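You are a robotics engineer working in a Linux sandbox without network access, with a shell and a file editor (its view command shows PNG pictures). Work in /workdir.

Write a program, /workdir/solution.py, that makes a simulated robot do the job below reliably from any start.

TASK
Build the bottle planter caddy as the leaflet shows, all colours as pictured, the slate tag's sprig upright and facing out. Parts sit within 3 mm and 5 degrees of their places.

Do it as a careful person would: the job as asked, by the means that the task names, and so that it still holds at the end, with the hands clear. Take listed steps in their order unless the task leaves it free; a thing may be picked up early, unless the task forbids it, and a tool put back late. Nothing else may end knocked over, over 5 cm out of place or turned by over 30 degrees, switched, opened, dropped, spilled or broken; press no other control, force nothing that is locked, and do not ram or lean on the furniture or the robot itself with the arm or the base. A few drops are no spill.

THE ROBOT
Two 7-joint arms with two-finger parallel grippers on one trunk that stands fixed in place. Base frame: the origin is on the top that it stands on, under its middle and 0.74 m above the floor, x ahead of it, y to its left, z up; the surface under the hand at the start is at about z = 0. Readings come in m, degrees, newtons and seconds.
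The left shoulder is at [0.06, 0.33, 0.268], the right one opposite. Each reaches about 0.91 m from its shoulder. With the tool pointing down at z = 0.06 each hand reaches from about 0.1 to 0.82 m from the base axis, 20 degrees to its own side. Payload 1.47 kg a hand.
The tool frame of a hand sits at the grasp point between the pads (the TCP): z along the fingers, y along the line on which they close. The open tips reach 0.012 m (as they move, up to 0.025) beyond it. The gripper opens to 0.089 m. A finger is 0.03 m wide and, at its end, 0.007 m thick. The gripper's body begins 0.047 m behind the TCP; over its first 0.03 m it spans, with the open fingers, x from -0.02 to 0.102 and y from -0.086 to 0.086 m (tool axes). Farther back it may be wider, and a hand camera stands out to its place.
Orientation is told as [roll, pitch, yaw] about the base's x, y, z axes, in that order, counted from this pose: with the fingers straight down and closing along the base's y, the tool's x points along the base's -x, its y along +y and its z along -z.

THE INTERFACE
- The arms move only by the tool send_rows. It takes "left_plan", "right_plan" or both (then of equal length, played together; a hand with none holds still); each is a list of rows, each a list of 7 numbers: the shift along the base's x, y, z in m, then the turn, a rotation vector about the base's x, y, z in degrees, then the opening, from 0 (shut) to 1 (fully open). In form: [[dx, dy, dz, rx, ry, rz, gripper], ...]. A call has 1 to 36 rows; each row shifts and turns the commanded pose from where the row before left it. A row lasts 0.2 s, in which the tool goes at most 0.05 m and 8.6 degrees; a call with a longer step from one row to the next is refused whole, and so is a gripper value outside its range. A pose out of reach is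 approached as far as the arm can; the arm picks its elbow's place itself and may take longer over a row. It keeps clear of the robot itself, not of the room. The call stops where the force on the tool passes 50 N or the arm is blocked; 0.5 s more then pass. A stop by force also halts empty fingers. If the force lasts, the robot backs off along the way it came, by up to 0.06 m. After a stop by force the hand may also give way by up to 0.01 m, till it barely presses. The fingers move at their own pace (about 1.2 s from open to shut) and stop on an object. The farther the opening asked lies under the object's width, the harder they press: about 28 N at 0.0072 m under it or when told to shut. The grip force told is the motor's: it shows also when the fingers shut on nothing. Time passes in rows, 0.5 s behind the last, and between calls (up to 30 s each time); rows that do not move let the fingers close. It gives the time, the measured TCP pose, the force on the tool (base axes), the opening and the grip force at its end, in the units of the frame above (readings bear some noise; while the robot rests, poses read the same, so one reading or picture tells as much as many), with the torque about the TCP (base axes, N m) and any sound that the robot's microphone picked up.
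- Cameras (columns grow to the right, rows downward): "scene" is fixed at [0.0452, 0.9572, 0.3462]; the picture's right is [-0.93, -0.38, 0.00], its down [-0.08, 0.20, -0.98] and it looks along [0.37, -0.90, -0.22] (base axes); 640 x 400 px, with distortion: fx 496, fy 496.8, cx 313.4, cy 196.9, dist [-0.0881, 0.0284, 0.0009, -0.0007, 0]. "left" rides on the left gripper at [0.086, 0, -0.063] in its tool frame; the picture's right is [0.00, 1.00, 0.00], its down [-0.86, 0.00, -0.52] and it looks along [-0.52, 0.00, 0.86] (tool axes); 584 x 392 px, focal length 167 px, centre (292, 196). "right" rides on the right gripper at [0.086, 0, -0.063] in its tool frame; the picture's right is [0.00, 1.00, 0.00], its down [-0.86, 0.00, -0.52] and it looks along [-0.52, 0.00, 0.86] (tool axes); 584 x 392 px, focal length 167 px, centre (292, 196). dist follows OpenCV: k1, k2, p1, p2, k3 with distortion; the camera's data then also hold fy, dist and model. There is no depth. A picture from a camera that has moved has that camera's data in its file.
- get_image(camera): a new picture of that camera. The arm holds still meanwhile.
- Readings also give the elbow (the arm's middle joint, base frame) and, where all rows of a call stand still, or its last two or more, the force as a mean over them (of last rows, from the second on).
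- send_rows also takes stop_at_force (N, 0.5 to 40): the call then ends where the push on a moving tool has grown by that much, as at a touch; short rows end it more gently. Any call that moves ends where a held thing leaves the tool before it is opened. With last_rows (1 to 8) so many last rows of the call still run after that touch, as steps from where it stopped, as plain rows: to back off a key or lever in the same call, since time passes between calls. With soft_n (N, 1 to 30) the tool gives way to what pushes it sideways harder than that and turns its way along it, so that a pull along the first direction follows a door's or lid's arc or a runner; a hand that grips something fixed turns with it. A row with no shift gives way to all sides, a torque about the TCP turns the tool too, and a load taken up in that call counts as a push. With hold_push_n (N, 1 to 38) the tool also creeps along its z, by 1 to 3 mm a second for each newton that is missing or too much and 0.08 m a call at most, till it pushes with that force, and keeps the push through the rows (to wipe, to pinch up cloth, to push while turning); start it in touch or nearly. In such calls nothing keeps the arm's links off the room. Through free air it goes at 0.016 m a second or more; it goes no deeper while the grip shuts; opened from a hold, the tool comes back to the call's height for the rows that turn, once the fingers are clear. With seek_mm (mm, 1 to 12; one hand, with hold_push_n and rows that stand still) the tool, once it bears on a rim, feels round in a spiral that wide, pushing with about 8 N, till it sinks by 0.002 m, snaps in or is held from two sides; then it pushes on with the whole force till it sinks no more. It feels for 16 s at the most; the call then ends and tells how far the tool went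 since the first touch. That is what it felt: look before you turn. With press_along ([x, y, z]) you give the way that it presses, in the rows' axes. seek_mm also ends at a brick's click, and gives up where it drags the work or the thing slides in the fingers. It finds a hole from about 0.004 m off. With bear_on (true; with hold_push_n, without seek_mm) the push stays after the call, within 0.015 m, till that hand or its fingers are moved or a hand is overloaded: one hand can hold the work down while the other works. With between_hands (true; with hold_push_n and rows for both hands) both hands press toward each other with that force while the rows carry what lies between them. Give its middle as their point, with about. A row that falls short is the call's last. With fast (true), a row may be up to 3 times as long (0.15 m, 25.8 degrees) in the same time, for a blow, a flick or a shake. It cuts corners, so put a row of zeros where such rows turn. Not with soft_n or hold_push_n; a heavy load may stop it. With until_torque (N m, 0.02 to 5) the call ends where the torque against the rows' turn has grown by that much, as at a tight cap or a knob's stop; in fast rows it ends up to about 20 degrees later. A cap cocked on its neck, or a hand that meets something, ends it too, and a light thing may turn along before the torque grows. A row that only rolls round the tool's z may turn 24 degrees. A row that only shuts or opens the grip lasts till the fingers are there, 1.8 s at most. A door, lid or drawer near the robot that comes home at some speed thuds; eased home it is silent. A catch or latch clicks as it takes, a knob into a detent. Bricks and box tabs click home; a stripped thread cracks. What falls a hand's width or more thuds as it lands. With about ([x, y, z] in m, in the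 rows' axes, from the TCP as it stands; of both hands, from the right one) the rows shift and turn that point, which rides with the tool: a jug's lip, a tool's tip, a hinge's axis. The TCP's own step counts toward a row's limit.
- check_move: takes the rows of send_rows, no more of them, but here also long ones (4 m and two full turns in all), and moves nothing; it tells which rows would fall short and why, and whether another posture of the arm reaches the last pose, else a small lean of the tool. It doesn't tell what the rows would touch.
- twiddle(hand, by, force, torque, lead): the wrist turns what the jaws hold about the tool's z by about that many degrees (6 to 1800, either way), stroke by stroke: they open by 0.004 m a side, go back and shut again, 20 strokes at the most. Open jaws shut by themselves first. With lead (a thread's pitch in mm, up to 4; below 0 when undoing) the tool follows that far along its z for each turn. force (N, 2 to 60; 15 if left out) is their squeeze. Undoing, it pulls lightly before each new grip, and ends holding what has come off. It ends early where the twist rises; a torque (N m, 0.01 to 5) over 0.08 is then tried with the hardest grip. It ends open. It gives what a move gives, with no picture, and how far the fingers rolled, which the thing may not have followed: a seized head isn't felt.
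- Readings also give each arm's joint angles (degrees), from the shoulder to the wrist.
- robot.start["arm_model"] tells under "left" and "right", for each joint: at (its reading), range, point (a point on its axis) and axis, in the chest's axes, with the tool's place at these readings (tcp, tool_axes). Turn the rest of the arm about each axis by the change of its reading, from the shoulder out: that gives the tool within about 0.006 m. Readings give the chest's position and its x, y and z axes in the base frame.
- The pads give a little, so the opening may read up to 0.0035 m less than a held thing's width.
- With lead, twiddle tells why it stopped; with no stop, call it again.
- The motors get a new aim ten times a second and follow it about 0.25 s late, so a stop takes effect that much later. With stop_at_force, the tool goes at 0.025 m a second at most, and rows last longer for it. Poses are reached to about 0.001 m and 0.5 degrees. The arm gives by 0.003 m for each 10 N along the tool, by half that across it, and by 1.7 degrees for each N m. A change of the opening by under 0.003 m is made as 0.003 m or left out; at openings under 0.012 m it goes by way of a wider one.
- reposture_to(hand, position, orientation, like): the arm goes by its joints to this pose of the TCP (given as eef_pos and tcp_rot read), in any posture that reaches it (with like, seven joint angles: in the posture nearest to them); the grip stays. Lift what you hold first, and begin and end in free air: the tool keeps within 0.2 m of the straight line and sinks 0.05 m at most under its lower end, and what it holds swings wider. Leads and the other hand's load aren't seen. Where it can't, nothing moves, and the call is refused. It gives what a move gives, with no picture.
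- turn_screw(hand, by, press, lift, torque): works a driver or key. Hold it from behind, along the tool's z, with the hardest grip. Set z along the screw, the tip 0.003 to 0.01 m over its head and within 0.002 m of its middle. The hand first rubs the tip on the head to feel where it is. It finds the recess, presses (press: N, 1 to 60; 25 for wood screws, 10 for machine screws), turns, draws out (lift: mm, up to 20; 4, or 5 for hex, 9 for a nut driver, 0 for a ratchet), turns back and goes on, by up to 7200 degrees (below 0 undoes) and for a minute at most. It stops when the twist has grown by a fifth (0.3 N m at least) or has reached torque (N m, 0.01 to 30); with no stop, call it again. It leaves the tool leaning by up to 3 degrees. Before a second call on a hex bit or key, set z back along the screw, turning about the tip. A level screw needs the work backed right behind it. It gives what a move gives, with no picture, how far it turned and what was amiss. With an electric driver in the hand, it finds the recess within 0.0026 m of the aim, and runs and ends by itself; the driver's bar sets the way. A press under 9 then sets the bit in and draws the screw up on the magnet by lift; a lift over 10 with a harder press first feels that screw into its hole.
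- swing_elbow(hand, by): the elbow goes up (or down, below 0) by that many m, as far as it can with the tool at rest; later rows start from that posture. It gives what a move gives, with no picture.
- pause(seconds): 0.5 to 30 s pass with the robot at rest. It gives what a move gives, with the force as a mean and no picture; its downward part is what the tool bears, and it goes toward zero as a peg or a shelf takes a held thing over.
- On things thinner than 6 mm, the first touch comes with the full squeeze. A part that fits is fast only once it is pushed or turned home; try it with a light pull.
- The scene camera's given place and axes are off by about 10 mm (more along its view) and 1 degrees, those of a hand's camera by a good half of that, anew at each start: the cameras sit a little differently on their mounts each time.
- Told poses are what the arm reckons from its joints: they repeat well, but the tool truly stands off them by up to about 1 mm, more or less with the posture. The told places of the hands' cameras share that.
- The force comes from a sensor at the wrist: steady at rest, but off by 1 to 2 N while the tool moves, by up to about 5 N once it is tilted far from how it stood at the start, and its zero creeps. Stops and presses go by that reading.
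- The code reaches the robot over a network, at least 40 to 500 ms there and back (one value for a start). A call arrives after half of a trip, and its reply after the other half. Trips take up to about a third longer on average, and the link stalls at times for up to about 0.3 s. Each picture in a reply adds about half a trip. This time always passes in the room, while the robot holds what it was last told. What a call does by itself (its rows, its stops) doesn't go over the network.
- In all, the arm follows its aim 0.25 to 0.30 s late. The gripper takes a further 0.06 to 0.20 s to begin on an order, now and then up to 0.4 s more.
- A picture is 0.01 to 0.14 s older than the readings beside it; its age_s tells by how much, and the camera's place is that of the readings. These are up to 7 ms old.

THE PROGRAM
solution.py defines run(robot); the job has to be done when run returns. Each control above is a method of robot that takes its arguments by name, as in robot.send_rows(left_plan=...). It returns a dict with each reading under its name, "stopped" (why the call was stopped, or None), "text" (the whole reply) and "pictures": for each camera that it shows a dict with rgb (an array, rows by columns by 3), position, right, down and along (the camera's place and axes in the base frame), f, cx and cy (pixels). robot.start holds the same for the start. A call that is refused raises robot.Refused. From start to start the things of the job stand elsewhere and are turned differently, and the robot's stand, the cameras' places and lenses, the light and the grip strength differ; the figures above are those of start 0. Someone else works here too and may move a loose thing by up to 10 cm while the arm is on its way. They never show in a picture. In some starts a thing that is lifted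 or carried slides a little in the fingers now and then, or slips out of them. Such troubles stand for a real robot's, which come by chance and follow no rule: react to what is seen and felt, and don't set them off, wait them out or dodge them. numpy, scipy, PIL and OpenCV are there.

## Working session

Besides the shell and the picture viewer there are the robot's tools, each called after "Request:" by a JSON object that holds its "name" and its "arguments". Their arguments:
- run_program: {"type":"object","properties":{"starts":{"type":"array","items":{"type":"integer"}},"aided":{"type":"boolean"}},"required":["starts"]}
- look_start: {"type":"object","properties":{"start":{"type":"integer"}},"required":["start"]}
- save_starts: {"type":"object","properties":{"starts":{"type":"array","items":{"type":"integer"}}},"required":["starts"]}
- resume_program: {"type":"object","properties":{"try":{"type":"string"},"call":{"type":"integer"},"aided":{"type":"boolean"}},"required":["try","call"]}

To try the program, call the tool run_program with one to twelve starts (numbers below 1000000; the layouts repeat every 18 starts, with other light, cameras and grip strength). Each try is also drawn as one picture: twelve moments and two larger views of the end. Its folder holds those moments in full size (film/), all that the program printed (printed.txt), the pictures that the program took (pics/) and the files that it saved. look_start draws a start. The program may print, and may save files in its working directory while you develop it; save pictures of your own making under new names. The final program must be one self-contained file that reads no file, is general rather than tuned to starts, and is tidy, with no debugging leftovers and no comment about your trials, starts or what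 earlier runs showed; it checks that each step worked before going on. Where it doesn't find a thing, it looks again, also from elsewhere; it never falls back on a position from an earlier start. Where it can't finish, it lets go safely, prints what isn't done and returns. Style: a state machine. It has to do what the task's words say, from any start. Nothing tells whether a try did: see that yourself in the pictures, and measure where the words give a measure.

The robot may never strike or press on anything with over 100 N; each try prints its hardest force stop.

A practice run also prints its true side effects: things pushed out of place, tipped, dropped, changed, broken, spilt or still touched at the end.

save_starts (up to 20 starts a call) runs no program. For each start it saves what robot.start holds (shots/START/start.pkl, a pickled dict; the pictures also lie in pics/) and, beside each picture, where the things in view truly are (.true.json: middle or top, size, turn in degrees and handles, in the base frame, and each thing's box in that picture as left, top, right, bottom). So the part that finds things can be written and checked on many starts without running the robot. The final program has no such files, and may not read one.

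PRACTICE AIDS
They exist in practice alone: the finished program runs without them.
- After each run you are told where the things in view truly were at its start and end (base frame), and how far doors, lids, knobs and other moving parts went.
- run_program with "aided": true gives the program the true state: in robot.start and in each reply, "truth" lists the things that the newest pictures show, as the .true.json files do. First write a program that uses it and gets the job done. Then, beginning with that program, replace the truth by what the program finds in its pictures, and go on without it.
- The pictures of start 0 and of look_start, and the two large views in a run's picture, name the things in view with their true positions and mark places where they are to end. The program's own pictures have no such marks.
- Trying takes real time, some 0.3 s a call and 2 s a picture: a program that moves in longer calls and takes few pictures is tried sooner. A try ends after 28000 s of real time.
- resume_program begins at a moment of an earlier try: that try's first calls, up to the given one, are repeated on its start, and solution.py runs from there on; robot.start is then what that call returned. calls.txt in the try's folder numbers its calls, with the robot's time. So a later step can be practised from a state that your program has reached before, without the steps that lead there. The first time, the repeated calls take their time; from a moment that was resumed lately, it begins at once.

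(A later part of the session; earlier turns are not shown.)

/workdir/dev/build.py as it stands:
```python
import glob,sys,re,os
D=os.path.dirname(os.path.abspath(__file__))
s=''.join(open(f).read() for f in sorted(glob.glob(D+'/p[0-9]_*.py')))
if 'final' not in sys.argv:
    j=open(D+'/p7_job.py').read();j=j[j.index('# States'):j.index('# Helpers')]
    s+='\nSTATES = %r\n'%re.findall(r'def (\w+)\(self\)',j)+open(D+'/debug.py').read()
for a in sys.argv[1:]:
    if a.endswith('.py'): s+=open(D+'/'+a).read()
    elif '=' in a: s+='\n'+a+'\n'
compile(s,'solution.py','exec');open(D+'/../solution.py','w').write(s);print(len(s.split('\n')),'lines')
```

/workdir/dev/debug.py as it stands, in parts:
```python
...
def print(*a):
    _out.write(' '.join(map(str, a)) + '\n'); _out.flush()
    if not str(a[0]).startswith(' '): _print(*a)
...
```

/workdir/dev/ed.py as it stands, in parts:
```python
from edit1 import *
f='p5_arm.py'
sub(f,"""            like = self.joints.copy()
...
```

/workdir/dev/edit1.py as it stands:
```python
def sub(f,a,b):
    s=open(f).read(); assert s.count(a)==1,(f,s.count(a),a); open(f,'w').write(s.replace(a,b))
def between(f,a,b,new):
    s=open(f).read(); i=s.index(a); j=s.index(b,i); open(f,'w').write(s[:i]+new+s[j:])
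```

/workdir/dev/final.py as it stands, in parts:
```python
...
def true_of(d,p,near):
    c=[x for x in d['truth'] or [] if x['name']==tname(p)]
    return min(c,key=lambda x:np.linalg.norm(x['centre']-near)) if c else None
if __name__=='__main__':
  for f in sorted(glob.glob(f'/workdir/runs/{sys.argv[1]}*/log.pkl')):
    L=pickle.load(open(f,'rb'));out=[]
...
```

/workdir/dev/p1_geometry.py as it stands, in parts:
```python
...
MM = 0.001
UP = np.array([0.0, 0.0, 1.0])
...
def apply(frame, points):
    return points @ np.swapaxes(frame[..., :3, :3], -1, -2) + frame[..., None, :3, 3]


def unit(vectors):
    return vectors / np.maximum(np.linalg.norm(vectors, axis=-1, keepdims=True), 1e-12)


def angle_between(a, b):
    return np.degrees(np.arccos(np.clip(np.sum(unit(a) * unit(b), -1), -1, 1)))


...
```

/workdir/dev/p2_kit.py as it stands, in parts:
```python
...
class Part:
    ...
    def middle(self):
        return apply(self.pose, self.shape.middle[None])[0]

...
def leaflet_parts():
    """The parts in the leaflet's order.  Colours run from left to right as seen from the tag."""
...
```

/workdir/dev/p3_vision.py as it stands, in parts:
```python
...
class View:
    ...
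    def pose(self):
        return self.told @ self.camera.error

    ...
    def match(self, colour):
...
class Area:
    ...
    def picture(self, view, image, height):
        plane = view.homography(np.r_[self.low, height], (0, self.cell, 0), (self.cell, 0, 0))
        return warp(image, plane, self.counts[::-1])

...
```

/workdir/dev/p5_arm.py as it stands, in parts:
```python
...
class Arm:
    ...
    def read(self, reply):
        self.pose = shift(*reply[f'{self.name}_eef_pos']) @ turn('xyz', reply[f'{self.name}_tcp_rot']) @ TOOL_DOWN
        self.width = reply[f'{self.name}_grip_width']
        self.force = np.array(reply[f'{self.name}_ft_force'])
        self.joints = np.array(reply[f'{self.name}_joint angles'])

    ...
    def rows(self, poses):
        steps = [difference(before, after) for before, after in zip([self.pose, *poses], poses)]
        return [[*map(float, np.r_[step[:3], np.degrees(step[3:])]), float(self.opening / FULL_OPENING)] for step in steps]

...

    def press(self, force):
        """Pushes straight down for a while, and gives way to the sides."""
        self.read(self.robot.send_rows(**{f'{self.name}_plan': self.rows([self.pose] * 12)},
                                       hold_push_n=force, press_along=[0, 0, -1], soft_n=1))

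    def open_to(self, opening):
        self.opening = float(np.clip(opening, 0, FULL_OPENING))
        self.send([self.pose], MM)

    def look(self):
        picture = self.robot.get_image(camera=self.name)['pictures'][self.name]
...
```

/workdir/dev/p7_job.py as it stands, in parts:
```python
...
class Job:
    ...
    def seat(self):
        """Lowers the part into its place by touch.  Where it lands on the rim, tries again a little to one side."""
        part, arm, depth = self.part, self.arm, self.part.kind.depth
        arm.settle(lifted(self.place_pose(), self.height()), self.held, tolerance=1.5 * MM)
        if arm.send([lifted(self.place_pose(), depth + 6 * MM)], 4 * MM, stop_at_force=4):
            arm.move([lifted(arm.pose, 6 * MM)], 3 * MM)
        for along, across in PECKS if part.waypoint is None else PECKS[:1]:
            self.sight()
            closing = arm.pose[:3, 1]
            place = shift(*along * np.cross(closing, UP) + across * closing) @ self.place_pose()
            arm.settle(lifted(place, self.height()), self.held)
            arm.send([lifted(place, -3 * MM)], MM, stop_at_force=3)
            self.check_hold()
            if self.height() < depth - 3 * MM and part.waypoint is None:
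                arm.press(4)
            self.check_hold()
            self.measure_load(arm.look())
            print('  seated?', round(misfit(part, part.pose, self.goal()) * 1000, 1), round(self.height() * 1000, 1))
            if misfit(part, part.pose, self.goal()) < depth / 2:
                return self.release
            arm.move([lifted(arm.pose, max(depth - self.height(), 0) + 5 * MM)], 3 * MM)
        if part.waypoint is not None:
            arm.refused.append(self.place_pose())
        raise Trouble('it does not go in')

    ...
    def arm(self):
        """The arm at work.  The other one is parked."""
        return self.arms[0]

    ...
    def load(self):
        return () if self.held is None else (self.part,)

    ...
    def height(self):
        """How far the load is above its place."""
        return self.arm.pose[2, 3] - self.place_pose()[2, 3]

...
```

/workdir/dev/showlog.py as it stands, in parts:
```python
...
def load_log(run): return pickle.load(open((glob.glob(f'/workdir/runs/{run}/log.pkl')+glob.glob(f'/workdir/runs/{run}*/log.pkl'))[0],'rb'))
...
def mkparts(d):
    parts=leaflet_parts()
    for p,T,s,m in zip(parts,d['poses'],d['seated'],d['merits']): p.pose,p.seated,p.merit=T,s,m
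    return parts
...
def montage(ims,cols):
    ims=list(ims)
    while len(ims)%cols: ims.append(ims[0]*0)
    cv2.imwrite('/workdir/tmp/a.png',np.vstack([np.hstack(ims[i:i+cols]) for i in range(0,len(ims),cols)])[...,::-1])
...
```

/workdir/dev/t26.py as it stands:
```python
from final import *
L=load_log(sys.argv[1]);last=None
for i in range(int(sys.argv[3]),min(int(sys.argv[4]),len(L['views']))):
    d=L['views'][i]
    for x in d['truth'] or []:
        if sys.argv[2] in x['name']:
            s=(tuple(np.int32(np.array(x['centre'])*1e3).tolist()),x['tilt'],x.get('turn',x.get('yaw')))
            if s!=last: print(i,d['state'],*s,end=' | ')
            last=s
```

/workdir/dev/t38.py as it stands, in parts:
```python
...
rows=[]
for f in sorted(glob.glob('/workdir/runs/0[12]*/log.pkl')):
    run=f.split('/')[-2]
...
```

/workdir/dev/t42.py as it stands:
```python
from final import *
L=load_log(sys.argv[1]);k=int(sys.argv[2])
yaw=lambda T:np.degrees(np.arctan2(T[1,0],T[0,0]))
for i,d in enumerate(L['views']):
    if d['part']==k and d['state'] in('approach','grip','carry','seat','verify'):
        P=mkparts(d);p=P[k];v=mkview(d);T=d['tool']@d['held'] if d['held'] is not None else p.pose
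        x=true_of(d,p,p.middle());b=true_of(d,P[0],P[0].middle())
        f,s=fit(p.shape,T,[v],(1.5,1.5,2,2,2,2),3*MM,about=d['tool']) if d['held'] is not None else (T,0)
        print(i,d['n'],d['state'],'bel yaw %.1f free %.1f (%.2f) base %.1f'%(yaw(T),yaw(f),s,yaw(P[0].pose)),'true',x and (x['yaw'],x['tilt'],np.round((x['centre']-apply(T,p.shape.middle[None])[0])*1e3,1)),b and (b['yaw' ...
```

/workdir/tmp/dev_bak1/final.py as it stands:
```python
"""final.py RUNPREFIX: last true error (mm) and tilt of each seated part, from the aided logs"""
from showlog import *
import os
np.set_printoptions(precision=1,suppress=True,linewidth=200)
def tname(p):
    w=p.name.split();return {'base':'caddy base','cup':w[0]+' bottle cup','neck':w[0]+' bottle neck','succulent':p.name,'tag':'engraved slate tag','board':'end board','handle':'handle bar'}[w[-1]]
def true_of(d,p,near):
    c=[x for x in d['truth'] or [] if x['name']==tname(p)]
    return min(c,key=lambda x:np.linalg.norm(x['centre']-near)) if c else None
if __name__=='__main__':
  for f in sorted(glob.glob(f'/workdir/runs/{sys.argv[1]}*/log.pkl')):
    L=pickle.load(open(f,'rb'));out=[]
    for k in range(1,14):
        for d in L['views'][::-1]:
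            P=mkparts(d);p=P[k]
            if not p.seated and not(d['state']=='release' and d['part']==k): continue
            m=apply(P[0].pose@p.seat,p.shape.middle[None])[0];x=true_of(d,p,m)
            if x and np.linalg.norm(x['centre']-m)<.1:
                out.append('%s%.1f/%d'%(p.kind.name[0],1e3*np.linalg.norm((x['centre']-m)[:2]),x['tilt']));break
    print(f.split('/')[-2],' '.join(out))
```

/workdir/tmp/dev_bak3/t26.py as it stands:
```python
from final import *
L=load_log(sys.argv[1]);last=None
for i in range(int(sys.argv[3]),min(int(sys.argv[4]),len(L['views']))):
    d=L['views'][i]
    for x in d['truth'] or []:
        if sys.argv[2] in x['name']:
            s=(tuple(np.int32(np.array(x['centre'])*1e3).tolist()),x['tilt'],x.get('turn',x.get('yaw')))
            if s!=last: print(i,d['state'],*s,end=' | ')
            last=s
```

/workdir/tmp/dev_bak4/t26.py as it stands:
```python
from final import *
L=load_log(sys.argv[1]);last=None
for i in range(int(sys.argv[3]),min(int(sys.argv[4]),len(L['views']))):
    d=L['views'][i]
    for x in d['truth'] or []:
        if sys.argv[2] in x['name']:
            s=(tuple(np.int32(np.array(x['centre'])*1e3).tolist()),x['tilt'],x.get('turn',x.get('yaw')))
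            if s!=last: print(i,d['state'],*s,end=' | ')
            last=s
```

```bash
cd /workdir/dev && cat pecks.py; python3 pecks.py 02 2>&1 | tail -50
```

```text
import glob,re,sys
for f in sorted(sum([glob.glob(f'/workdir/runs/{p}*/log.txt') for p in sys.argv[1:]],[])):
    out=[];cur=None;cost=''
    for l in open(f):
        if l.startswith('  option'): cost=l.split()[1][0]+l.split()[2]
        m=re.match(r' \[seat\] (.*) t\d',l)
        if m: cur=[m.group(1).split()[-1][0],0,cost];out.append(cur)
        if l.startswith('  seated?'): cur[1]+=1
    print(f.split('/')[-2],' '.join(f'{a}{n}'+(f'({c})' if a in 'tbh' else '') for a,n,c in out if a in 'tbh' or n>1))
020_start18 c2 s13 b1(r0.8)
020_start19 c2
020_start22 
020_start23 c2 c2 s13 t2(l5.1) b1(l0.5)
020_start25 c2 t1(l17.1) b1(l0.5)
020_start27 c2 t2(l5.4) b2(l0.5)
021_start18 c2 t1(r4.0) t2(r4.0) b1(r0.7) b1(r0.2) h1(l1.8)
021_start19 
021_start20 
021_start21 t1(l5.9) t13(r2.4) t1(r2.4) b4(r1.2) b2(r0.2) h1(r0.7)
021_start23 c8
022_start22 
022_start24 t1(l8.8) b5(l3.8) b13(l3.4) b8(l3.4)
022_start25 
022_start31 t1(r15.1)
022_start34 c2 t5(l10.5) b4(l1.1) h1(l1.3)
023_start20 
023_start24 t2(l8.5) b1(l7.5) b13(l7.4) b13(l7.4) b13(l7.4) b13(l7.4) b9(l7.4) b13(l4.4) b13(l4.4) b13(l4.4) b1(l4.4) b1(l7.8) h2(l0.7)
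023_start25 t1(r9.5) b1(l0.8) b1(l0.7) h1(l0.1)
023_start31 c2 t1(r13.4) b1(l1.3) b2(l0.3) h1(l0.4)
023_start40 c2 n13 n13 n13 n13 n13 n13 n13 n13 n13 n13 n13 n13 n13 n13 n13
024_start41 c2
024_start42 c2 c2
024_start43 
024_start45 
025_start46 c2 c2 t2(r17.6) b2(r1.3) b3(r0.1) h1(r0.2)
025_start47 t1(l3.9) b1(l0.6) b1(l0.4) h1(l0.8)
025_start48 c2 t1(r16.1) b1(r0.9) b1(r0.2) h1(r2.6)
025_start49 c2 t1(r11.9) b2(l1.2) b1(l0.3) h1(l0.2)
025_start50 c2 c2 t2(r15.5) b1(r1.2) b1(r0.3) h1(r0.6)
025_start51 t2(r12.4) b2(r1.4) b1(r0.2) h1(r0.2)
026_start52 c2 t13(l8.8) t13(l8.8) t1(l8.8) b1(l1.0) b2(l0.1)
026_start53 t1(r3.3) b1(l1.2) b2(l0.3)
026_start54 t2(r15.6) b2(r0.7) b3(r0.2)
026_start55 t1(r17.5) b2(r0.9) b2(r0.2)
026_start56 c10 t1(r15.7) b2(r1.0) b1(r0.2)
026_start57 t1(r26.0) b2(r1.1) b1(r0.2)
```

```bash
cd /workdir/dev ; grep -n -E 'seated\?|\[seat\]|\[recover' ../runs/026_start56/log.txt | head -20; python3 t42.py 026_start56 1 | cut -c1-190 | head -8;  python3 t42.py 026_start56 2 | cut -c1-190 | head -8; python3 t42.py 026_start56 3 | cut -c1-190 | head -8
```

```text
241: [seat] green cup t380 real338
252:  seated? 0.5 0.1
286: [seat] amber cup t433 real381
298:  seated? 0.7 -0.4
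332: [seat] blue cup t486 real424
344:  seated? 18.1 18.0
356:  seated? 19.3 19.3
365:  seated? 19.6 19.5
377:  seated? 19.4 19.4
389:  seated? 19.8 19.7
401:  seated? 17.8 17.8
411:  seated? 19.7 19.6
423:  seated? 18.4 18.3
435:  seated? 19.8 19.7
447:  seated? 0.9 0.1
482: [seat] green neck t636 real550
490:  seated? 0.8 -0.5
525: [seat] amber neck t695 real606
533:  seated? 1.5 -0.3
571: [seat] blue neck t758 real674
45 200 approach bel yaw 0.0 free 0.0 (0.00) base -96.7 true (-93.0, 0, array([ 0.5, -0.5,  0.3])) (-97.0, array([0.7, 0.4, 0.3])) freefit [0. 0. 0. 0. 0. 0.]
46 206 grip bel yaw 0.0 free 0.0 (0.00) base -96.7 true (-93.0, 0, array([0.6, 0.3, 0.8])) (-97.0, array([0.7, 0.4, 0.3])) freefit [0. 0. 0. 0. 0. 0.]
47 212 carry bel yaw -87.0 free -87.0 (0.73) base -96.7 true (-120.0, 0, array([-0.4, -0.1, -0.3])) (-97.0, array([0.7, 0.4, 0.3])) freefit [ 0.  -0.2 -0.9 -0.4 -0.  -0. ]
48 215 seat bel yaw -86.5 free -86.5 (0.83) base -96.6 true (-120.0, 1, array([ 0.2, -0.3,  0.1])) (-97.0, array([0.5, 0.3, 0.5])) freefit [ 0.   0.1 -0.3 -0.1  0.1 -0. ]
49 219 seat bel yaw -86.9 free -86.9 (0.78) base -96.7 true (-120.0, 0, array([0.3, 0.7, 1.1])) (-97.0, array([0.5, 0.2, 0.5])) freefit [ 0.1  0.5  0.5  0.3  0.1 -0. ]
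50 222 verify bel yaw -86.7 free -86.7 (0.00) base -96.7 true (-120.0, 0, array([-0.6,  0.6,  0.6])) (-97.0, array([0.5, 0.2, 0.5])) freefit [0. 0. 0. 0. 0. 0.]
51 228 approach bel yaw 0.0 free 0.0 (0.00) base -96.7 true (157.0, 0, array([-0.1,  0.9,  1.9])) (-97.0, array([0.5, 0.2, 0.5])) freefit [0. 0. 0. 0. 0. 0.]
52 232 grip bel yaw 0.1 free 0.1 (0.00) base -96.7 true (157.0, 0, array([-0.6,  0.7,  1.4])) (-97.0, array([0.5, 0.2, 0.5])) freefit [0. 0. 0. 0. 0. 0.]
53 240 carry bel yaw -97.1 free -97.1 (0.84) base -96.7 true (99.0, 1, array([0. , 0.6, 0.1])) (-97.0, array([0.5, 0.2, 0.5])) freefit [ 0.2  0.  -1.2  0.1  0.2  0. ]
54 243 seat bel yaw -96.6 free -96.6 (0.77) base -96.7 true (100.0, 1, array([-0.5,  1.2,  2.2])) (-97.0, array([0.3, 0.2, 0.5])) freefit [-0.3  0.9  0.7  0.2  0.2  0. ]
55 248 seat bel yaw -96.9 free -96.9 (0.74) base -96.7 true (100.0, 0, array([ 0.3, -0.2,  0.9])) (-97.0, array([0.5, 0.1, 0.3])) freefit [ 0.3  0.3  0.4  0.3  0.1 -0. ]
56 251 verify bel yaw -96.7 free -96.7 (0.00) base -96.7 true (100.0, 0, array([0.5, 0. , 0.3])) (-97.0, array([0.5, 0.1, 0.3])) freefit [0. 0. 0. 0. 0. 0.]
57 257 approach bel yaw -0.1 free -0.1 (0.00) base -96.7 true (-118.0, 0, array([0.5, 0.2, 1. ])) (-97.0, array([0.5, 0.1, 0.3])) freefit [0. 0. 0. 0. 0. 0.]
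58 261 grip bel yaw -0.2 free -0.2 (0.00) base -96.7 true (-118.0, 0, array([ 0.1, -0.3,  1.1])) (-97.0, array([0.5, 0.1, 0.3])) freefit [0. 0. 0. 0. 0. 0.]
59 269 carry bel yaw 103.3 free 103.3 (0.77) base -96.7 true (-144.0, 0, array([ 0.9, -1.9,  0.5])) (-97.0, array([0.5, 0.1, 0.3])) freefit [-0.4  0.2 -0.4  0.2  0.4 -0. ]
60 271 seat bel yaw 103.3 free 103.5 (0.80) base -96.7 true (-144.0, 1, array([ 0.9, -1.7,  1.3])) (-97.0, array([0.5, 0.6, 0.4])) freefit [-1.   0.5  0.3 -0.   0.2  0.1]
61 277 seat bel yaw 103.3 free 103.3 (0.79) base -96.7 true (-144.0, 0, array([ 0.8, -2.2,  0.1])) (-97.0, array([0.9, 0.4, 0.4])) freefit [ 0.3 -0.1 -0.2 -0.   0.1 -0.1]
62 279 seat bel yaw 103.3 free 103.3 (0.72) base -96.7 true (-144.0, 0, array([ 0.6, -1.1,  0.6])) (-97.0, array([0.9, 0.4, 0.4])) freefit [ 0.1  0.7 -0.   0.   0.  -0. ]
63 285 seat bel yaw 103.2 free 103.1 (0.84) base -96.7 true (-144.0, 1, array([ 0.3, -2.1,  1.1])) (-97.0, array([0.8, 0.6, 0.4])) freefit [ 0.3 -0.1  0.   0.   0.  -0.1]
64 287 seat bel yaw 103.2 free 103.2 (0.71) base -96.7 true (-144.0, 1, array([ 0.3, -1.9,  0.4])) (-97.0, array([0.8, 0.6, 0.4])) freefit [-0.2  0.5 -0.1 -0.1  0.2 -0. ]
```

```bash
cd /workdir/dev && cat > t43.py <<'EOF'
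"""per seat round: heights reached at each peck"""
import glob,re,sys
for f in sorted(sum([glob.glob(f'/workdir/runs/{p}*/log.txt') for p in sys.argv[1:]],[])):
    out=[];cur=None
    for l in open(f):
        m=re.match(r' \[seat\] (.*) t\d',l)
        if m: cur=[m.group(1)];out.append(cur)
        if l.startswith('  seated?'): cur.append(l.split()[-1])
    for c in out:
        if len(c)>2: print(f.split('/')[-2],c[0],' '.join(c[1:]))
EOF
python3 t43.py 021 022 025 026 | grep -v 'neck'
```

```text
021_start18 blue cup 18.4 0.9
021_start18 slate tag 18.3 -0.3
021_start21 slate tag 17.8 18.5 19.5 19.4 19.6 19.2 17.8 19.2 19.6 19.7 19.4 19.6 19.4
021_start21 left end board 19.0 18.7 19.2 -1.3
021_start21 right end board 19.3 -0.5
021_start23 green cup 18.8 17.7 19.3 19.5 18.1 17.9 19.3 -0.6
022_start24 left end board -18.3 -18.2 -18.1 -14.5 2.1
022_start24 left end board 45.4 42.1 44.7 45.2 44.9 43.6 44.9 45.8 45.0 45.7 40.8 34.6 33.6
022_start24 left end board 23.6 18.6 18.1 20.7 20.7 18.4 19.0 0.5
022_start34 green cup 17.5 -1.0
022_start34 slate tag 19.6 19.7 19.6 21.5 -0.1
022_start34 left end board 19.4 19.2 19.5 -0.9
025_start46 amber cup 16.6 -1.4
025_start46 blue cup 18.7 -1.2
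025_start46 slate tag 18.8 -0.7
025_start46 left end board 19.0 -0.7
025_start46 right end board 19.6 18.9 -0.8
025_start48 blue cup 19.0 -0.8
025_start49 blue cup 18.8 0.0
025_start49 left end board 17.5 -0.9
025_start50 green cup 18.5 -0.6
025_start50 blue cup 17.5 -0.3
025_start50 slate tag 19.4 -0.9
025_start51 slate tag 18.8 -0.8
025_start51 left end board 19.0 -0.8
026_start52 amber cup 18.0 0.2
026_start52 slate tag 19.8 18.1 19.6 19.4 19.4 18.6 19.4 19.4 19.6 18.4 19.6 19.2 19.2
026_start52 slate tag 19.2 17.8 19.0 19.6 18.3 18.8 19.3 19.4 19.9 19.6 19.6 19.5 19.3
026_start52 right end board 17.9 -1.4
026_start53 right end board 19.8 -0.4
026_start54 slate tag 19.4 -1.0
026_start54 left end board 18.9 -0.6
026_start54 right end board 19.2 18.0 -1.4
026_start55 left end board 17.6 -2.3
026_start55 right end board 17.9 -0.5
026_start56 blue cup 18.0 19.3 19.5 19.4 19.7 17.8 19.6 18.3 19.7 0.1
026_start56 left end board 19.0 -1.0
026_start57 left end board 19.5 -0.9
```

```bash
cd /workdir/dev && cat > e.py <<'EOF'
from edit1 import *
between('p5_arm.py',"    def press(self, force):","    def open_to","""    def press(self, force):
        \"\"\"Pushes straight down till the tool sinks no more, and gives way to the sides.\"\"\"
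        for _ in range(4):
            before = self.pose[2, 3]
            self.read(self.robot.send_rows(**{f'{self.name}_plan': self.rows([self.pose] * 12)},
                                           hold_push_n=force, press_along=[0, 0, -1], soft_n=1))
            if before - self.pose[2, 3] < 3 * MM:
                break

""")
sub('p7_job.py',"""            if self.height() < depth - 3 * MM and part.waypoint is None:
                arm.press(4)
""","""            if self.height() < depth and part.waypoint is None:
                arm.press(4 if part.kind.funnel else 7)
""")
EOF
python3 e.py && python3 build.py xnudge.py
```

```text
2008 lines
```

Request:
{"name": "run_program", "arguments": {"starts": [52,56,57,21], "aided": true}}

```text
start 52: the program ran to its end; ended at 1730 s after 1132 calls; force stops 0; side effects: none; picture: runs/027_start52/film.png
truly, at the start (base frame, m): caddy base middle [0.201, 0.487, 0.017], turned -21.0 degrees; green bottle cup middle [0.063, 0.643, 0.035], turned -172.0 degrees; green bottle neck middle [0.549, 0.792, 0.04], turned 113.0 degrees; green succulent middle [0.401, 0.299, 0.031], turned -119.0 degrees; amber bottle cup middle [0.445, 0.715, 0.035], turned -89.0 degrees; amber bottle neck middle [0.275, 0.836, 0.04], turned -178.0 degrees; purple succulent middle [0.226, 0.299, 0.031], turned 24.0 degrees; blue bottle cup middle [0.213, 0.671, 0.035], turned 19.0 degrees; blue bottle neck middle [0.399, 0.899, 0.04], turned -158.0 degrees; yellow succulent middle [0.161, 0.144, 0.031], turned -32.0 degrees; end board middle [0.365, 0.2, 0.115], turned 0.0 degrees; end board middle [0.435, 0.2, 0.115], turned 0.0 degrees; handle bar middle [0.409, 0.511, 0.019], turned 89.0 degrees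; engraved slate tag middle [0.295, 0.2, 0.037], turned -90.0 degrees; red lantern pane middle [0.442, 0.092, 0.071], turned -90.0 degrees; green lantern pane middle [0.392, 0.092, 0.071], turned -90.0 degrees
truly, at the end (base frame, m): caddy base middle [0.218, 0.528, 0.017], turned 6.0 degrees; amber bottle cup middle [0.217, 0.537, 0.049], turned 86.0 degrees; amber bottle neck middle [0.217, 0.537, 0.071], turned 177.0 degrees; purple succulent middle [0.217, 0.537, 0.111], turned 104.0 degrees; blue bottle cup middle [0.287, 0.543, 0.049], turned -4.0 degrees; blue bottle neck middle [0.286, 0.543, 0.071], turned -162.0 degrees; yellow succulent middle [0.286, 0.543, 0.111], turned 74.0 degrees; end board middle [0.339, 0.541, 0.117], turned 6.0 degrees; end board middle [0.096, 0.516, 0.117], turned -174.0 degrees; handle bar middle [0.217, 0.529, 0.207], turned -174.0 degrees; engraved slate tag middle [0.222, 0.489, 0.039], turned 6.0 degrees
amber cup: it has left the fingers
amber cup: it has left the fingers
amber neck: it has left the fingers
blue neck: it leans
purple succulent: it is not where it was
purple succulent: it leans
The caddy is built.
sim 1730.3 MB 601 cpu 269 real 1685 views 236

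start 56: the program ran to its end; ended at 2495 s after 1397 calls; force stops 0; side effects: none; picture: runs/027_start56/film.png
truly, at the start (base frame, m): caddy base middle [0.277, 0.054, 0.017], turned -97.0 degrees; green bottle cup middle [0.254, 0.264, 0.035], turned -93.0 degrees; green bottle neck middle [0.381, 0.317, 0.04], turned -85.0 degrees; green succulent middle [0.107, 0.033, 0.031], turned 116.0 degrees; amber bottle cup middle [0.487, 0.391, 0.035], turned 157.0 degrees; amber bottle neck middle [0.225, 0.441, 0.04], turned 78.0 degrees; purple succulent middle [0.418, -0.131, 0.031], turned 94.0 degrees; blue bottle cup middle [0.138, 0.249, 0.035], turned -118.0 degrees; blue bottle neck middle [0.3, 0.461, 0.04], turned -100.0 degrees; yellow succulent middle [0.044, -0.096, 0.031], turned 34.0 degrees; end board middle [0.331, -0.237, 0.115], turned -2.0 degrees; end board middle [0.401, -0.239, 0.115], turned -2.0 degrees; handle bar middle [0.428, 0.079, 0.019], turned -93.0 degrees; engraved slate tag middle [0.261, -0.235, 0.037], turned -92.0 degrees; planter leaflet middle [0.576, 0.071, 0.133], turned -90.0 degrees; handle rest middle [0.428, 0.079, 0.006], turned -93.0 degrees
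truly, at the end (base frame, m): caddy base middle [0.277, 0.054, 0.017], turned -97.0 degrees; green bottle cup middle [0.293, 0.122, 0.049], turned -110.0 degrees; green bottle neck middle [0.293, 0.123, 0.072], turned -120.0 degrees; green succulent middle [0.293, 0.122, 0.112], turned 160.0 degrees; amber bottle cup middle [0.285, 0.052, 0.049], turned 171.0 degrees; amber bottle neck middle [0.285, 0.052, 0.071], turned -9.0 degrees; purple succulent middle [0.285, 0.052, 0.111], turned -147.0 degrees; blue bottle cup middle [0.277, -0.017, 0.049], turned -134.0 degrees; blue bottle neck middle [0.277, -0.018, 0.071], turned 177.0 degrees; yellow succulent middle [0.276, -0.017, 0.111], turned 12.0 degrees; end board middle [0.291, 0.175, 0.117], turned 83.0 degrees; end board middle [0.263, -0.068, 0.117], turned 83.0 degrees; handle bar middle [0.277, 0.053, 0.207], turned -97.0 degrees; engraved slate tag middle [0.238, 0.058, 0.039], turned -97.0 degrees; grooved post middle [0.342, -0.77, 0.075], turned -90.0 degrees; post rack middle [0.315, -0.77, 0.015], turned -90.0 degrees
truly, parts that move: door lever turns from 0 (shut) to 40 (open) degrees: -0 at the start, -0 to -0 on the way, -0 at the end
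green neck: it leans
amber neck: it leans
blue neck: it leans
yellow succulent: no clear way
yellow succulent: no clear way
yellow succulent: no clear way
yellow succulent: no clear way
yellow succulent: it leans
yellow succulent: it is not where it was
yellow succulent: it is not where it was
yellow succulent: it is not where it was
purple succulent: it leans
yellow succulent: it leans
The caddy is built.
sim 2494.4 MB 601 cpu 276 real 2304 views 291

start 57: the program ran to its end; ended at 2106 s after 1301 calls; force stops 0; side effects: none; picture: runs/027_start57/film.png
truly, at the start (base frame, m): caddy base middle [0.275, 0.034, 0.017], turned -88.0 degrees; green bottle cup middle [0.234, 0.456, 0.035], turned -172.0 degrees; green bottle neck middle [0.483, 0.358, 0.04], turned 83.0 degrees; green succulent middle [0.394, -0.137, 0.031], turned 153.0 degrees; amber bottle cup middle [0.376, 0.503, 0.035], turned 172.0 degrees; amber bottle neck middle [0.148, 0.202, 0.04], turned 59.0 degrees; purple succulent middle [0.143, -0.053, 0.031], turned 61.0 degrees; blue bottle cup middle [0.359, 0.257, 0.035], turned 93.0 degrees; blue bottle neck middle [0.208, 0.291, 0.04], turned -135.0 degrees; yellow succulent middle [0.586, -0.213, 0.031], turned -42.0 degrees; end board middle [0.315, -0.25, 0.115], turned 0.0 degrees; end board middle [0.385, -0.25, 0.115], turned 0.0 degrees; handle bar middle [0.406, 0.062, 0.019], turned -83.0 degrees; engraved slate tag middle [0.245, -0.25, 0.037], turned -90.0 degrees; red lantern pane middle [0.392, -0.358, 0.071], turned -90.0 degrees; green lantern pane middle [0.342, -0.358, 0.071], turned -90.0 degrees
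truly, at the end (base frame, m): caddy base middle [0.275, 0.034, 0.017], turned -88.0 degrees; green bottle cup middle [0.28, 0.105, 0.049], turned 100.0 degrees; green bottle neck middle [0.28, 0.104, 0.071], turned 34.0 degrees; green succulent middle [0.28, 0.105, 0.111], turned 164.0 degrees; amber bottle cup middle [0.283, 0.035, 0.049], turned 91.0 degrees; amber bottle neck middle [0.283, 0.035, 0.072], turned 59.0 degrees; purple succulent middle [0.283, 0.035, 0.111], turned 25.0 degrees; blue bottle cup middle [0.285, -0.035, 0.049], turned 55.0 degrees; blue bottle neck middle [0.285, -0.036, 0.072], turned 175.0 degrees; yellow succulent middle [0.285, -0.032, 0.111], turned -11.0 degrees; end board middle [0.271, 0.156, 0.117], turned 92.0 degrees; end board middle [0.278, -0.088, 0.117], turned 92.0 degrees; handle bar middle [0.275, 0.034, 0.207], turned -88.0 degrees; engraved slate tag middle [0.236, 0.033, 0.039], turned -88.0 degrees; grooved post middle [0.343, -0.77, 0.075], turned -90.0 degrees; post rack middle [0.315, -0.77, 0.015], turned -90.0 degrees
truly, parts that move: door lever turns from 0 (shut) to 40 (open) degrees: -0 at the start, -0 to -0 on the way, -0 at the end
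blue neck: it leans
yellow succulent: it leans
yellow succulent: no clear way
blue neck: it leans
yellow succulent: it leans
yellow succulent: it is not where it was
yellow succulent: no clear way
yellow succulent: no clear way
purple succulent: it leans
purple succulent: it has left the fingers
The caddy is built.
sim 2106.3 MB 603 cpu 269 real 2011 views 271

start 21: the program ran to its end; ended at 1324 s after 764 calls; force stops 0; side effects: none; picture: runs/027_start21/film.png
truly, at the start (base frame, m): caddy base middle [0.275, 0.034, 0.017], turned -88.0 degrees; green bottle cup middle [0.234, 0.456, 0.035], turned -172.0 degrees; green bottle neck middle [0.483, 0.358, 0.04], turned 83.0 degrees; green succulent middle [0.394, -0.137, 0.031], turned 153.0 degrees; amber bottle cup middle [0.376, 0.503, 0.035], turned 172.0 degrees; amber bottle neck middle [0.148, 0.202, 0.04], turned 59.0 degrees; purple succulent middle [0.143, -0.053, 0.031], turned 61.0 degrees; blue bottle cup middle [0.359, 0.257, 0.035], turned 93.0 degrees; blue bottle neck middle [0.208, 0.291, 0.04], turned -135.0 degrees; yellow succulent middle [0.586, -0.213, 0.031], turned -42.0 degrees; end board middle [0.315, -0.25, 0.115], turned 0.0 degrees; end board middle [0.385, -0.25, 0.115], turned 0.0 degrees; handle bar middle [0.406, 0.062, 0.019], turned -83.0 degrees; engraved slate tag middle [0.245, -0.25, 0.037], turned -90.0 degrees; red lantern pane middle [0.392, -0.358, 0.071], turned -90.0 degrees; green lantern pane middle [0.342, -0.358, 0.071], turned -90.0 degrees
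truly, at the end (base frame, m): caddy base middle [0.275, 0.034, 0.017], turned -88.0 degrees; green bottle cup middle [0.28, 0.104, 0.049], turned 107.0 degrees; green bottle neck middle [0.531, 0.478, 0.04], turned -127.0 degrees; green succulent middle [0.394, -0.137, 0.031], turned 153.0 degrees; amber bottle cup middle [0.283, 0.035, 0.049], turned 93.0 degrees; amber bottle neck middle [0.148, 0.202, 0.04], turned 59.0 degrees; purple succulent middle [0.143, -0.053, 0.031], turned 61.0 degrees; blue bottle cup middle [0.285, -0.034, 0.049], turned 54.0 degrees; blue bottle neck middle [0.208, 0.291, 0.04], turned -135.0 degrees; yellow succulent middle [0.586, -0.213, 0.031], turned -42.0 degrees; end board middle [0.315, -0.25, 0.115], turned 0.0 degrees; end board middle [0.385, -0.25, 0.115], turned 0.0 degrees; handle bar middle [0.406, 0.062, 0.019], turned -83.0 degrees; engraved slate tag middle [0.245, -0.25, 0.037], turned -90.0 degrees; grooved post middle [0.343, -0.77, 0.075], turned -90.0 degrees; post rack middle [0.315, -0.77, 0.015], turned -90.0 degrees
truly, parts that move: door lever turns from 0 (shut) to 40 (open) degrees: -0 at the start, -0 to -0 on the way, -0 at the end
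green cup: it is not where it was
green neck: it has left the fingers
green neck: the green neck is not to be found
green neck: the green neck is not to be found
green neck: the green neck is not to be found
Not done: green neck, amber neck, blue neck, green succulent, purple succulent, yellow succulent, slate tag, left end board, right end board, handle.
sim 1323.8 MB 755 cpu 229 real 1034 views 183
```

```bash
cd /workdir/dev && python3 final.py 027; python3 t26.py 027_start21 'green bottle neck' 0 400 | awk 'NR<3 || $0!=p {print} {p=$0}' | cut -c1-160 | tail -30; grep -E 'relocate|^[a-z]|\[search|\[inspect' ../runs/027_start21/log.txt | cut -c1-200
```

```text
027_start21 c0.5/0 c0.8/0 c1.7/0
027_start52 c0.5/0 c0.9/0 c0.6/0 n1.2/2 n0.8/1 n0.9/1 s0.7/1 s0.6/1 s0.9/2 t0.4/0 e0.6/0 e0.2/0 h0.7/0
027_start56 c0.6/0 c1.1/0 c0.6/0 n0.4/2 n1.1/0 n1.6/2 s0.7/1 s1.1/1 s1.1/2 t0.6/0 e0.4/0 e0.9/0 h1.1/0
027_start57 c1.2/0 c0.9/0 c1.0/0 n0.9/1 n1.0/0 n0.8/2 s1.5/1 s1.1/0 s4.1/10 t0.5/0 e0.5/0 e1.8/0 h1.1/0
0 survey (483, 358, 40) 0 83.0 | 77 grip (483, 359, 40) 0 83.0 | 78 search (531, 478, 40) 180 -127.0 | 
green cup: it is not where it was
 [search] green cup t358 real324
  relocate green cup 0.25 [(0.25, [294, 465, 33], 0, False), (0.23, [293, 466, 32], 179, True)]
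 [inspect] green cup t387 real351
  relocate green cup 0.25 [(0.24, [294, 465, 34], 0, False), (0.22, [294, 465, 34], 180, True)]
green neck: it has left the fingers
 [search] green neck t631 real514
  relocate green neck 0.39 [(0.05, [529, 448, 21], 74, False), (0.08, [524, 462, -5], 42, True)]
  relocate green neck 0.39 [(0.06, [546, 466, 20], 74, False), (0.08, [535, 458, 1], 64, True)]
green neck: the green neck is not to be found
 [search] green neck t837 real641
  relocate green neck 0.39 [(0.04, [525, 487, 21], 74, False), (0.09, [551, 487, 6], 80, True)]
  relocate green neck 0.39 [(0.06, [547, 470, 21], 74, False), (0.07, [550, 470, 7], 70, True)]
green neck: the green neck is not to be found
 [search] green neck t1072 real795
  relocate green neck 0.39 [(0.05, [530, 448, 21], 74, False), (0.09, [552, 482, 3], 67, True)]
  relocate green neck 0.39 [(0.06, [547, 469, 21], 74, False), (0.07, [549, 468, 5], 70, True)]
green neck: the green neck is not to be found
sim 1323.8 MB 755 cpu 229 real 1034 views 183
```

```bash
cd /workdir/dev && cat > t44.py <<'EOF'
"""audit estimates against the truth"""
from final import *
for f in sorted(glob.glob(f'/workdir/runs/{sys.argv[1]}*/log.pkl')):
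    L=pickle.load(open(f,'rb'));last=None;out=[]
    for l in open(f.replace('.pkl','.txt')):
        if ' view ' in l and l.startswith('    #'): last=int(l.split()[-1])
        if l.startswith(' [audit'): out.append('|')
        if l.startswith('  lean'):
            w=l.split();P=mkparts(L['views'][last]);p=[q for q in P if q.name==' '.join(w[1:3])][0]
            xs=[x for x in (true_of(d,p,p.middle()) for d in L['views'][last-3:last+1]) if x]
            out.append('%s%s%s %s/%s'%(w[1][0],w[2][0],'(c)' if w[3]=='True' else '',w[4],xs[-1]['tilt'] if xs else '?'))
    print(f.split('/')[-2],'  '.join(out))
EOF
python3 t44.py 027; python3 t43.py 027
```

```text
027_start21 
027_start52 |  gn 2.9/3  an 2.1/2  bn 6.6/6  |  gn(c) 3.1/3  an 1.7/2  bn 1.1/1  |  gs 2.2/2  ps 10.1/12  ys 2.0/1  |  gn(c) 2.5/2  an 2.0/2  bn(c) 1.1/1  |  gs 2.5/2  ps 2.5/0  ys 1.6/2
027_start56 |  gn 5.5/5  an 7.9/8  bn 5.3/5  |  gn(c) 2.9/3  an(c) 3.3/3  bn 1.2/1  |  gn(c) 3.3/3  an(c) 2.7/3  bn 1.3/1  |  gn(c) 3.3/3  an(c) 3.2/3  bn 1.2/1  |  gn(c) 4.0/3  an(c) 3.4/3  bn 1.3/1  |  gs 1.9/1  ps 0.9/0  ys 13.3/16  |  gn(c) 4.0/3  an(c) 3.0/3  bn 1.8/2  |  gs 1.8/1  ps 1.9/1  ys 1.8/1  |  gs 1.5/1  ps 12.8/12  ys 5.6/4  |  gn(c) 4.0/3  an 1.0/1  bn(c) 0.8/2  |  gs 1.4/1  ps 3.5/1
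027_start57 |  gn 0.7/1  an 0.6/0  bn 4.5/4  |  gs 0.9/1  ps 1.7/1  ys 13.5/13  |  gn(c) 0.5/1  an(c) 2.7/0  bn 4.0/4  |  gs 1.1/1  ps 1.9/1  ys 13.1/11  |  gn(c) 0.6/1  an(c) 2.5/0  |  gn(c) 1.0/1  an(c) 3.2/0  |  gs 0.8/1  ps 2.4/1  |  gs 0.2/1  ps 9.2/10  |  gn(c) 2.7/1  an 0.8/0  |  gs 0.8/1  ps 3.3/0
027_start52 slate tag 19.1 -0.5
027_start52 left end board 19.4 -0.3
027_start56 blue cup 19.3 -1.7
027_start57 slate tag 18.7 -1.4
027_start57 left end board 18.9 -1.7
027_start57 right end board 19.3 0.1
```

```bash
cd /workdir/dev && cat > t45.py <<'EOF'
"""story of a part: states, options and truth"""
from final import *
L=load_log(sys.argv[1]);k=int(sys.argv[2]);on=False;name=leaflet_parts()[k].name
for l in open(glob.glob(f'/workdir/runs/{sys.argv[1]}*/log.txt')[0]):
    if l.startswith(' ['): on=name in l;st=l.split()[0]
    if l.startswith(' NUDGE') and name in l: print(l,end='')
    if not on: continue
    if ' view ' in l and l.startswith('    #'):
        i=int(l.split()[-1]);d=L['views'][i];P=mkparts(d);p=P[k];T=d['tool']@d['held'] if d['held'] is not None else p.pose
        if T is not None and st not in('[audit]','[search]','[choose]') and not(st=='[inspect]' and L['views'][i-1]['state']=='inspect'):
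            m=apply(T,p.shape.middle[None])[0];x=true_of(d,p,m);print(st,i,'bel',np.round(m*1e3),round(angle_between(UP,T[:3,2])),'true',x and (np.round((x['centre']-m)*1e3),x['tilt']))
    elif not l.startswith('    #') and not l.startswith(' [') and not l.startswith(('  base','  lean','  held')): print(l[:170].rstrip())
EOF
python3 t45.py 027_start57 9; python3 t45.py 027_start57 6
```

```text
  option right 5.4 open 0.057 [[538.0, 12.0, 59.0, 47.0, 15.0, -13.0], [368.0, 52.0, 139.0, 50.0, 15.0, -13.0]]
[approach] 105 bel [ 587. -210.   29.] 0 true (array([-1., -3.,  2.]), 0)
  seen yellow succulent 0.3 0.29 [ 1.9 -0.  -0.1]
[grip] 106 bel [ 589. -211.   29.] 0 true (array([-3., -2.,  2.]), 0)
[carry] 107 bel [285. -36. 157.] 0 true (array([-0., -3.,  0.]), 0)
[seat] 108 bel [286. -36. 147.] 0 true (array([-0., -4.,  1.]), 0)
[seat] 109 bel [286. -35. 112.] 0 true (array([ 0., -3.,  0.]), 0)
  seated? 3.0 2.2
[verify] 110 bel [286. -37. 109.] 0 true (array([-0., -2.,  2.]), 13)
  check yellow succulent 1 1.2 0.48 0.35
  option right 1.1 open 0.066 [[373.0, 53.0, 140.0, 229.0, 0.0, 0.0], [291.0, 73.0, 60.0, 227.0, 0.0, 0.0]]
[approach] 117 bel [286. -34. 109.] 0 true (array([ 0., -5.,  2.]), 13)
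  seen yellow succulent 0.28 0.29 [-1.   0.7  0.7]
[grip] 118 bel [286. -34. 110.] 2 true (array([ 0., -5.,  1.]), 13)
[carry] 119 bel [144. -51. 131.] 0 true (array([ 2., -5.,  1.]), 11)
[seat] 120 bel [144. -51.  68.] 0 true (array([ 2., -5.,  1.]), 11)
[seat] 121 bel [143. -51.  32.] 0 true (array([ 2., -5.,  2.]), 11)
  seated? 1.9 1.9
yellow succulent: no clear way
blue neck: it leans
  option right 1.6 open 0.066 [[291.0, 73.0, 60.0, 47.0, 0.0, 0.0], [373.0, 53.0, 140.0, 49.0, 0.0, 0.0]]
[approach] 134 bel [143. -51.  30.] 0 true (array([-4.,  3.,  1.]), 0)
  seen yellow succulent 0.14 0.29 [-0.4  1.  -0.1]
[grip] 135 bel [143. -50.  30.] 0 true (array([-3.,  3.,  1.]), 0)
[carry] 136 bel [286. -34. 156.] 0 true (array([-2.,  3.,  1.]), 1)
[seat] 137 bel [285. -35. 146.] 0 true (array([-1.,  4.,  1.]), 1)
[seat] 138 bel [286. -34. 111.] 0 true (array([-1.,  2.,  1.]), 1)
  seated? 2.2 2.1
[verify] 139 bel [286. -34. 109.] 0 true (array([-1.,  2.,  2.]), 11)
  check yellow succulent 1 1.2 0.45 0.43
  option right 1.1 open 0.066 [[373.0, 53.0, 140.0, 229.0, 0.0, 0.0], [291.0, 73.0, 60.0, 227.0, 0.0, 0.0]]
[approach] 146 bel [286. -34. 109.] 0 true (array([-1.,  2.,  2.]), 11)
  seen yellow succulent 0.22 0.29 [ 0.3  3.  -0.2]
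[grip] 147 bel [286. -32. 109.] 2 true (array([-1., -0.,  2.]), 11)
[carry] 148 bel [143. -51. 130.] 0 true (array([-1.,  0.,  3.]), 13)
[seat] 149 bel [144. -51.  68.] 0 true (array([-2.,  0.,  3.]), 13)
[seat] 150 bel [144. -51.  31.] 0 true (array([-2.,  0.,  3.]), 13)
  seated? 1.0 0.8
[inspect] 151 bel [143. -51.  30.] 0 true (array([  3., -10.,   1.]), 0)
  relocate yellow succulent 0.29 [(0.35, [146, -58, 30], 0, False), (0.28, [147, -58, 30], 4, True)]
  option right 1.8 open 0.066 [[285.0, 72.0, 61.0, 228.0, 0.0, 0.0], [373.0, 53.0, 140.0, 229.0, 0.0, 0.0]]
[approach] 161 bel [146. -59.  31.] 0 true (array([-6., 94.,  0.]), 0)
  seen yellow succulent -0.0 0.29 [-0.   1.3 -0. ]
yellow succulent: it is not where it was
yellow succulent: no clear way
  relocate yellow succulent 0.29 [(0.37, [139, 37, 30], 0, False), (0.32, [139, 37, 30], 3, True)]
[inspect] 166 bel [139.  37.  31.] 0 true (array([ 1., -2.,  0.]), 0)
yellow succulent: no clear way
  option right 1.8 open 0.066 [[376.0, 78.0, 61.0, 72.0, 0.0, 0.0], [373.0, 53.0, 140.0, 69.0, 0.0, 0.0]]
[approach] 176 bel [139.  37.  31.] 0 true (array([ 1., -2.,  0.]), 0)
  seen yellow succulent 0.37 0.29 [ 1.5 -0.3 -0.1]
[grip] 177 bel [141.  37.  31.] 1 true (array([ 0., -1.,  0.]), 0)
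[carry] 178 bel [287. -34. 156.] 0 true (array([-1., -1., -0.]), 0)
[seat] 179 bel [285. -34. 146.] 1 true (array([-1., -0., -0.]), 0)
[seat] 180 bel [285. -34. 111.] 0 true (array([-0., -1.,  0.]), 0)
  seated? 2.0 1.9
[verify] 181 bel [286. -33. 109.] 0 true (array([-1., -2.,  2.]), 0)
  check yellow succulent 1 1.5 0.43 0.37
 NUDGE yellow succulent
  option left 3.3 open 0.07 [[156.0, -15.0, 77.0, 326.0, 11.0, 16.0], [432.0, -59.0, 110.0, 320.0, 12.0, 16.0]]
[approach] 75 bel [208. 291.  37.] 0 true (array([ 0., -0.,  3.]), 0)
  seen blue neck 0.6 0.54 [ 0.2 -0.6  0.7]
[grip] 76 bel [208. 291.  38.] 0 true (array([-0.,  0.,  2.]), 0)
[carry] 77 bel [284. -36. 141.] 1 true (array([ 0.,  0., -0.]), 1)
[seat] 78 bel [285. -35. 127.] 0 true (array([ 0., -1.,  2.]), 0)
[seat] 79 bel [285. -35.  70.] 0 true (array([0., 0., 2.]), 0)
  seated? 0.4 -0.3
[verify] 80 bel [285. -35.  71.] 0 true (array([0., 0., 1.]), 1)
  check blue neck 1 0.9 0.92 0.44
 NUDGE blue neck
 NUDGE blue neck
  option left 2.3 open 0.07 [[429.0, -58.0, 111.0, 140.0, -0.0, 0.0], [429.0, -58.0, 111.0, 140.0, -0.0, 0.0]]
[approach] 87 bel [285. -36.  71.] 0 true (array([-2.,  2.,  1.]), 4)
  seen blue neck 0.39 0.54 [-0.9  2.1 -0.5]
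[grip] 88 bel [284. -35.  70.] 2 true (array([-0.,  1.,  2.]), 4)
[carry] 89 bel [284. -36. 140.] 1 true (array([-0.,  1.,  1.]), 2)
[seat] 90 bel [284. -36. 129.] 0 true (array([-0.,  1.,  0.]), 1)
[seat] 91 bel [285. -36.  71.] 0 true (array([-1.,  0.,  1.]), 1)
  seated? 1.0 0.2
[verify] 92 bel [285. -36.  71.] 0 true (array([-1.,  1.,  1.]), 1)
  check blue neck 1 0.8 0.91 0.46
  option right 2.1 open 0.07 [[373.0, 53.0, 111.0, 39.0, 0.0, 0.0], [373.0, 53.0, 111.0, 39.0, 0.0, 0.0]]
[approach] 128 bel [285. -34.  71.] 0 true (array([-1., -0.,  1.]), 4)
  seen blue neck 0.32 0.54 [-0.9 -0.6 -0.2]
[grip] 129 bel [285. -34.  70.] 1 true (array([-1., -0.,  2.]), 4)
[carry] 130 bel [285. -34. 141.] 0 true (array([-0., -1.,  1.]), 3)
[seat] 131 bel [285. -34. 128.] 0 true (array([-0., -0.,  1.]), 3)
[seat] 132 bel [285. -33.  71.] 1 true (array([-1., -1.,  1.]), 4)
  seated? 1.0 0.3
[verify] 133 bel [286. -34.  71.] 0 true (array([-2., -0.,  1.]), 4)
  check blue neck 1 0.4 0.7 0.39
```

```bash
cd /workdir/dev && cat > t46.py <<'EOF'
"""collect plant cases: approach + grip views with the true offset"""
from final import *
cases=[]
for f in sorted(glob.glob('/workdir/runs/0[12]*/log.pkl')):
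    run=f.split('/')[-2]
    if int(run[:3])<16: continue
    L=pickle.load(open(f,'rb'));V=L['views']
    for i,d in enumerate(V[:-2]):
        if d['state']=='grip' and 7<=d['part']<=9 and d['truth'] and V[i+1]['held'] is not None and V[i+1]['part']==d['part'] and V[i+1]['state']=='carry' and 'merits' in d:
            P=mkparts(d);p=P[d['part']];x=true_of(d,p,p.middle())
            if not x or x['tilt']>2 or x['centre'][2]>.04: continue
            cases.append((run,i,V[i-1],d,V[i+1]['held'],np.array(x['centre']),true_of(V[i-1],p,p.middle()),V[i+1]))
pickle.dump(cases,open('../tmp/plants.pkl','wb'))
E=[]
for run,i,a,d,held,c,xa,nxt in cases:
    p=mkparts(d)[d['part']];ax=unit(d['tool'][:3,0]*(1,1,0));T=d['tool']@held
    E.append([1e3*(c-m)@ax for m in (mkparts(a)[d['part']].middle(),p.middle(),apply(T,p.shape.middle[None])[0])])
E=np.array(E);print(len(E),'mean',E.mean(0),'sd',E.std(0).round(2),'max',abs(E).max(0))
for j in np.argsort(-abs(E[:,2]))[:14]: print(j,cases[j][0],cases[j][1],cases[j][3]['part'],E[j],round(angle_between(-UP,cases[j][3]['tool'][:3,2])))
ims=[]
for j in list(np.argsort(-abs(E[:,2]))[:8])+[3,20,50,70]:
    run,i,a,d,held,c,xa,nxt=cases[j];P=mkparts(d);P[d['part']].pose=d['tool']@held
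    im=picture(d,2.5,parts=[P[d['part']]])[350:800,520:940].copy();cv2.putText(im,f'{j} {E[j,2]:.1f}',(4,16),0,.6,(255,0,0));ims.append(im)
montage(ims,4)
EOF
python3 t46.py
```

```text
126 mean [ 0.   0.  -0.2] sd [1.1 0.9 1. ] max [5.3 4.3 3.2]
122 027_start57 106 9 [2.6 3.5 3.2] 20
123 027_start57 135 9 [-5.3 -4.3 -3.1] 0
69 023_start25 150 8 [2.1 2.7 2.6] 1
93 026_start52 104 8 [-1.4 -1.9 -2.5] 10
109 026_start57 107 9 [0.6 2.8 2.3] 20
49 020_start23 100 9 [1.1 1.5 2. ] 1
100 026_start54 107 9 [-2.4 -2.2 -2. ] 0
94 026_start52 110 9 [-1.3 -1.2 -1.8] 10
50 021_start18 98 7 [2.4 1.6 1.8] 0
7 016_start16 92 8 [-0.6 -1.  -1.7] 10
112 027_start52 167 9 [-1.1 -1.5 -1.7] 10
19 018_start16 92 8 [-0.9 -1.2 -1.6] 11
111 027_start52 161 8 [-1.4 -1.  -1.6] 10
86 025_start50 90 7 [-1.5 -1.  -1.4] 0
```

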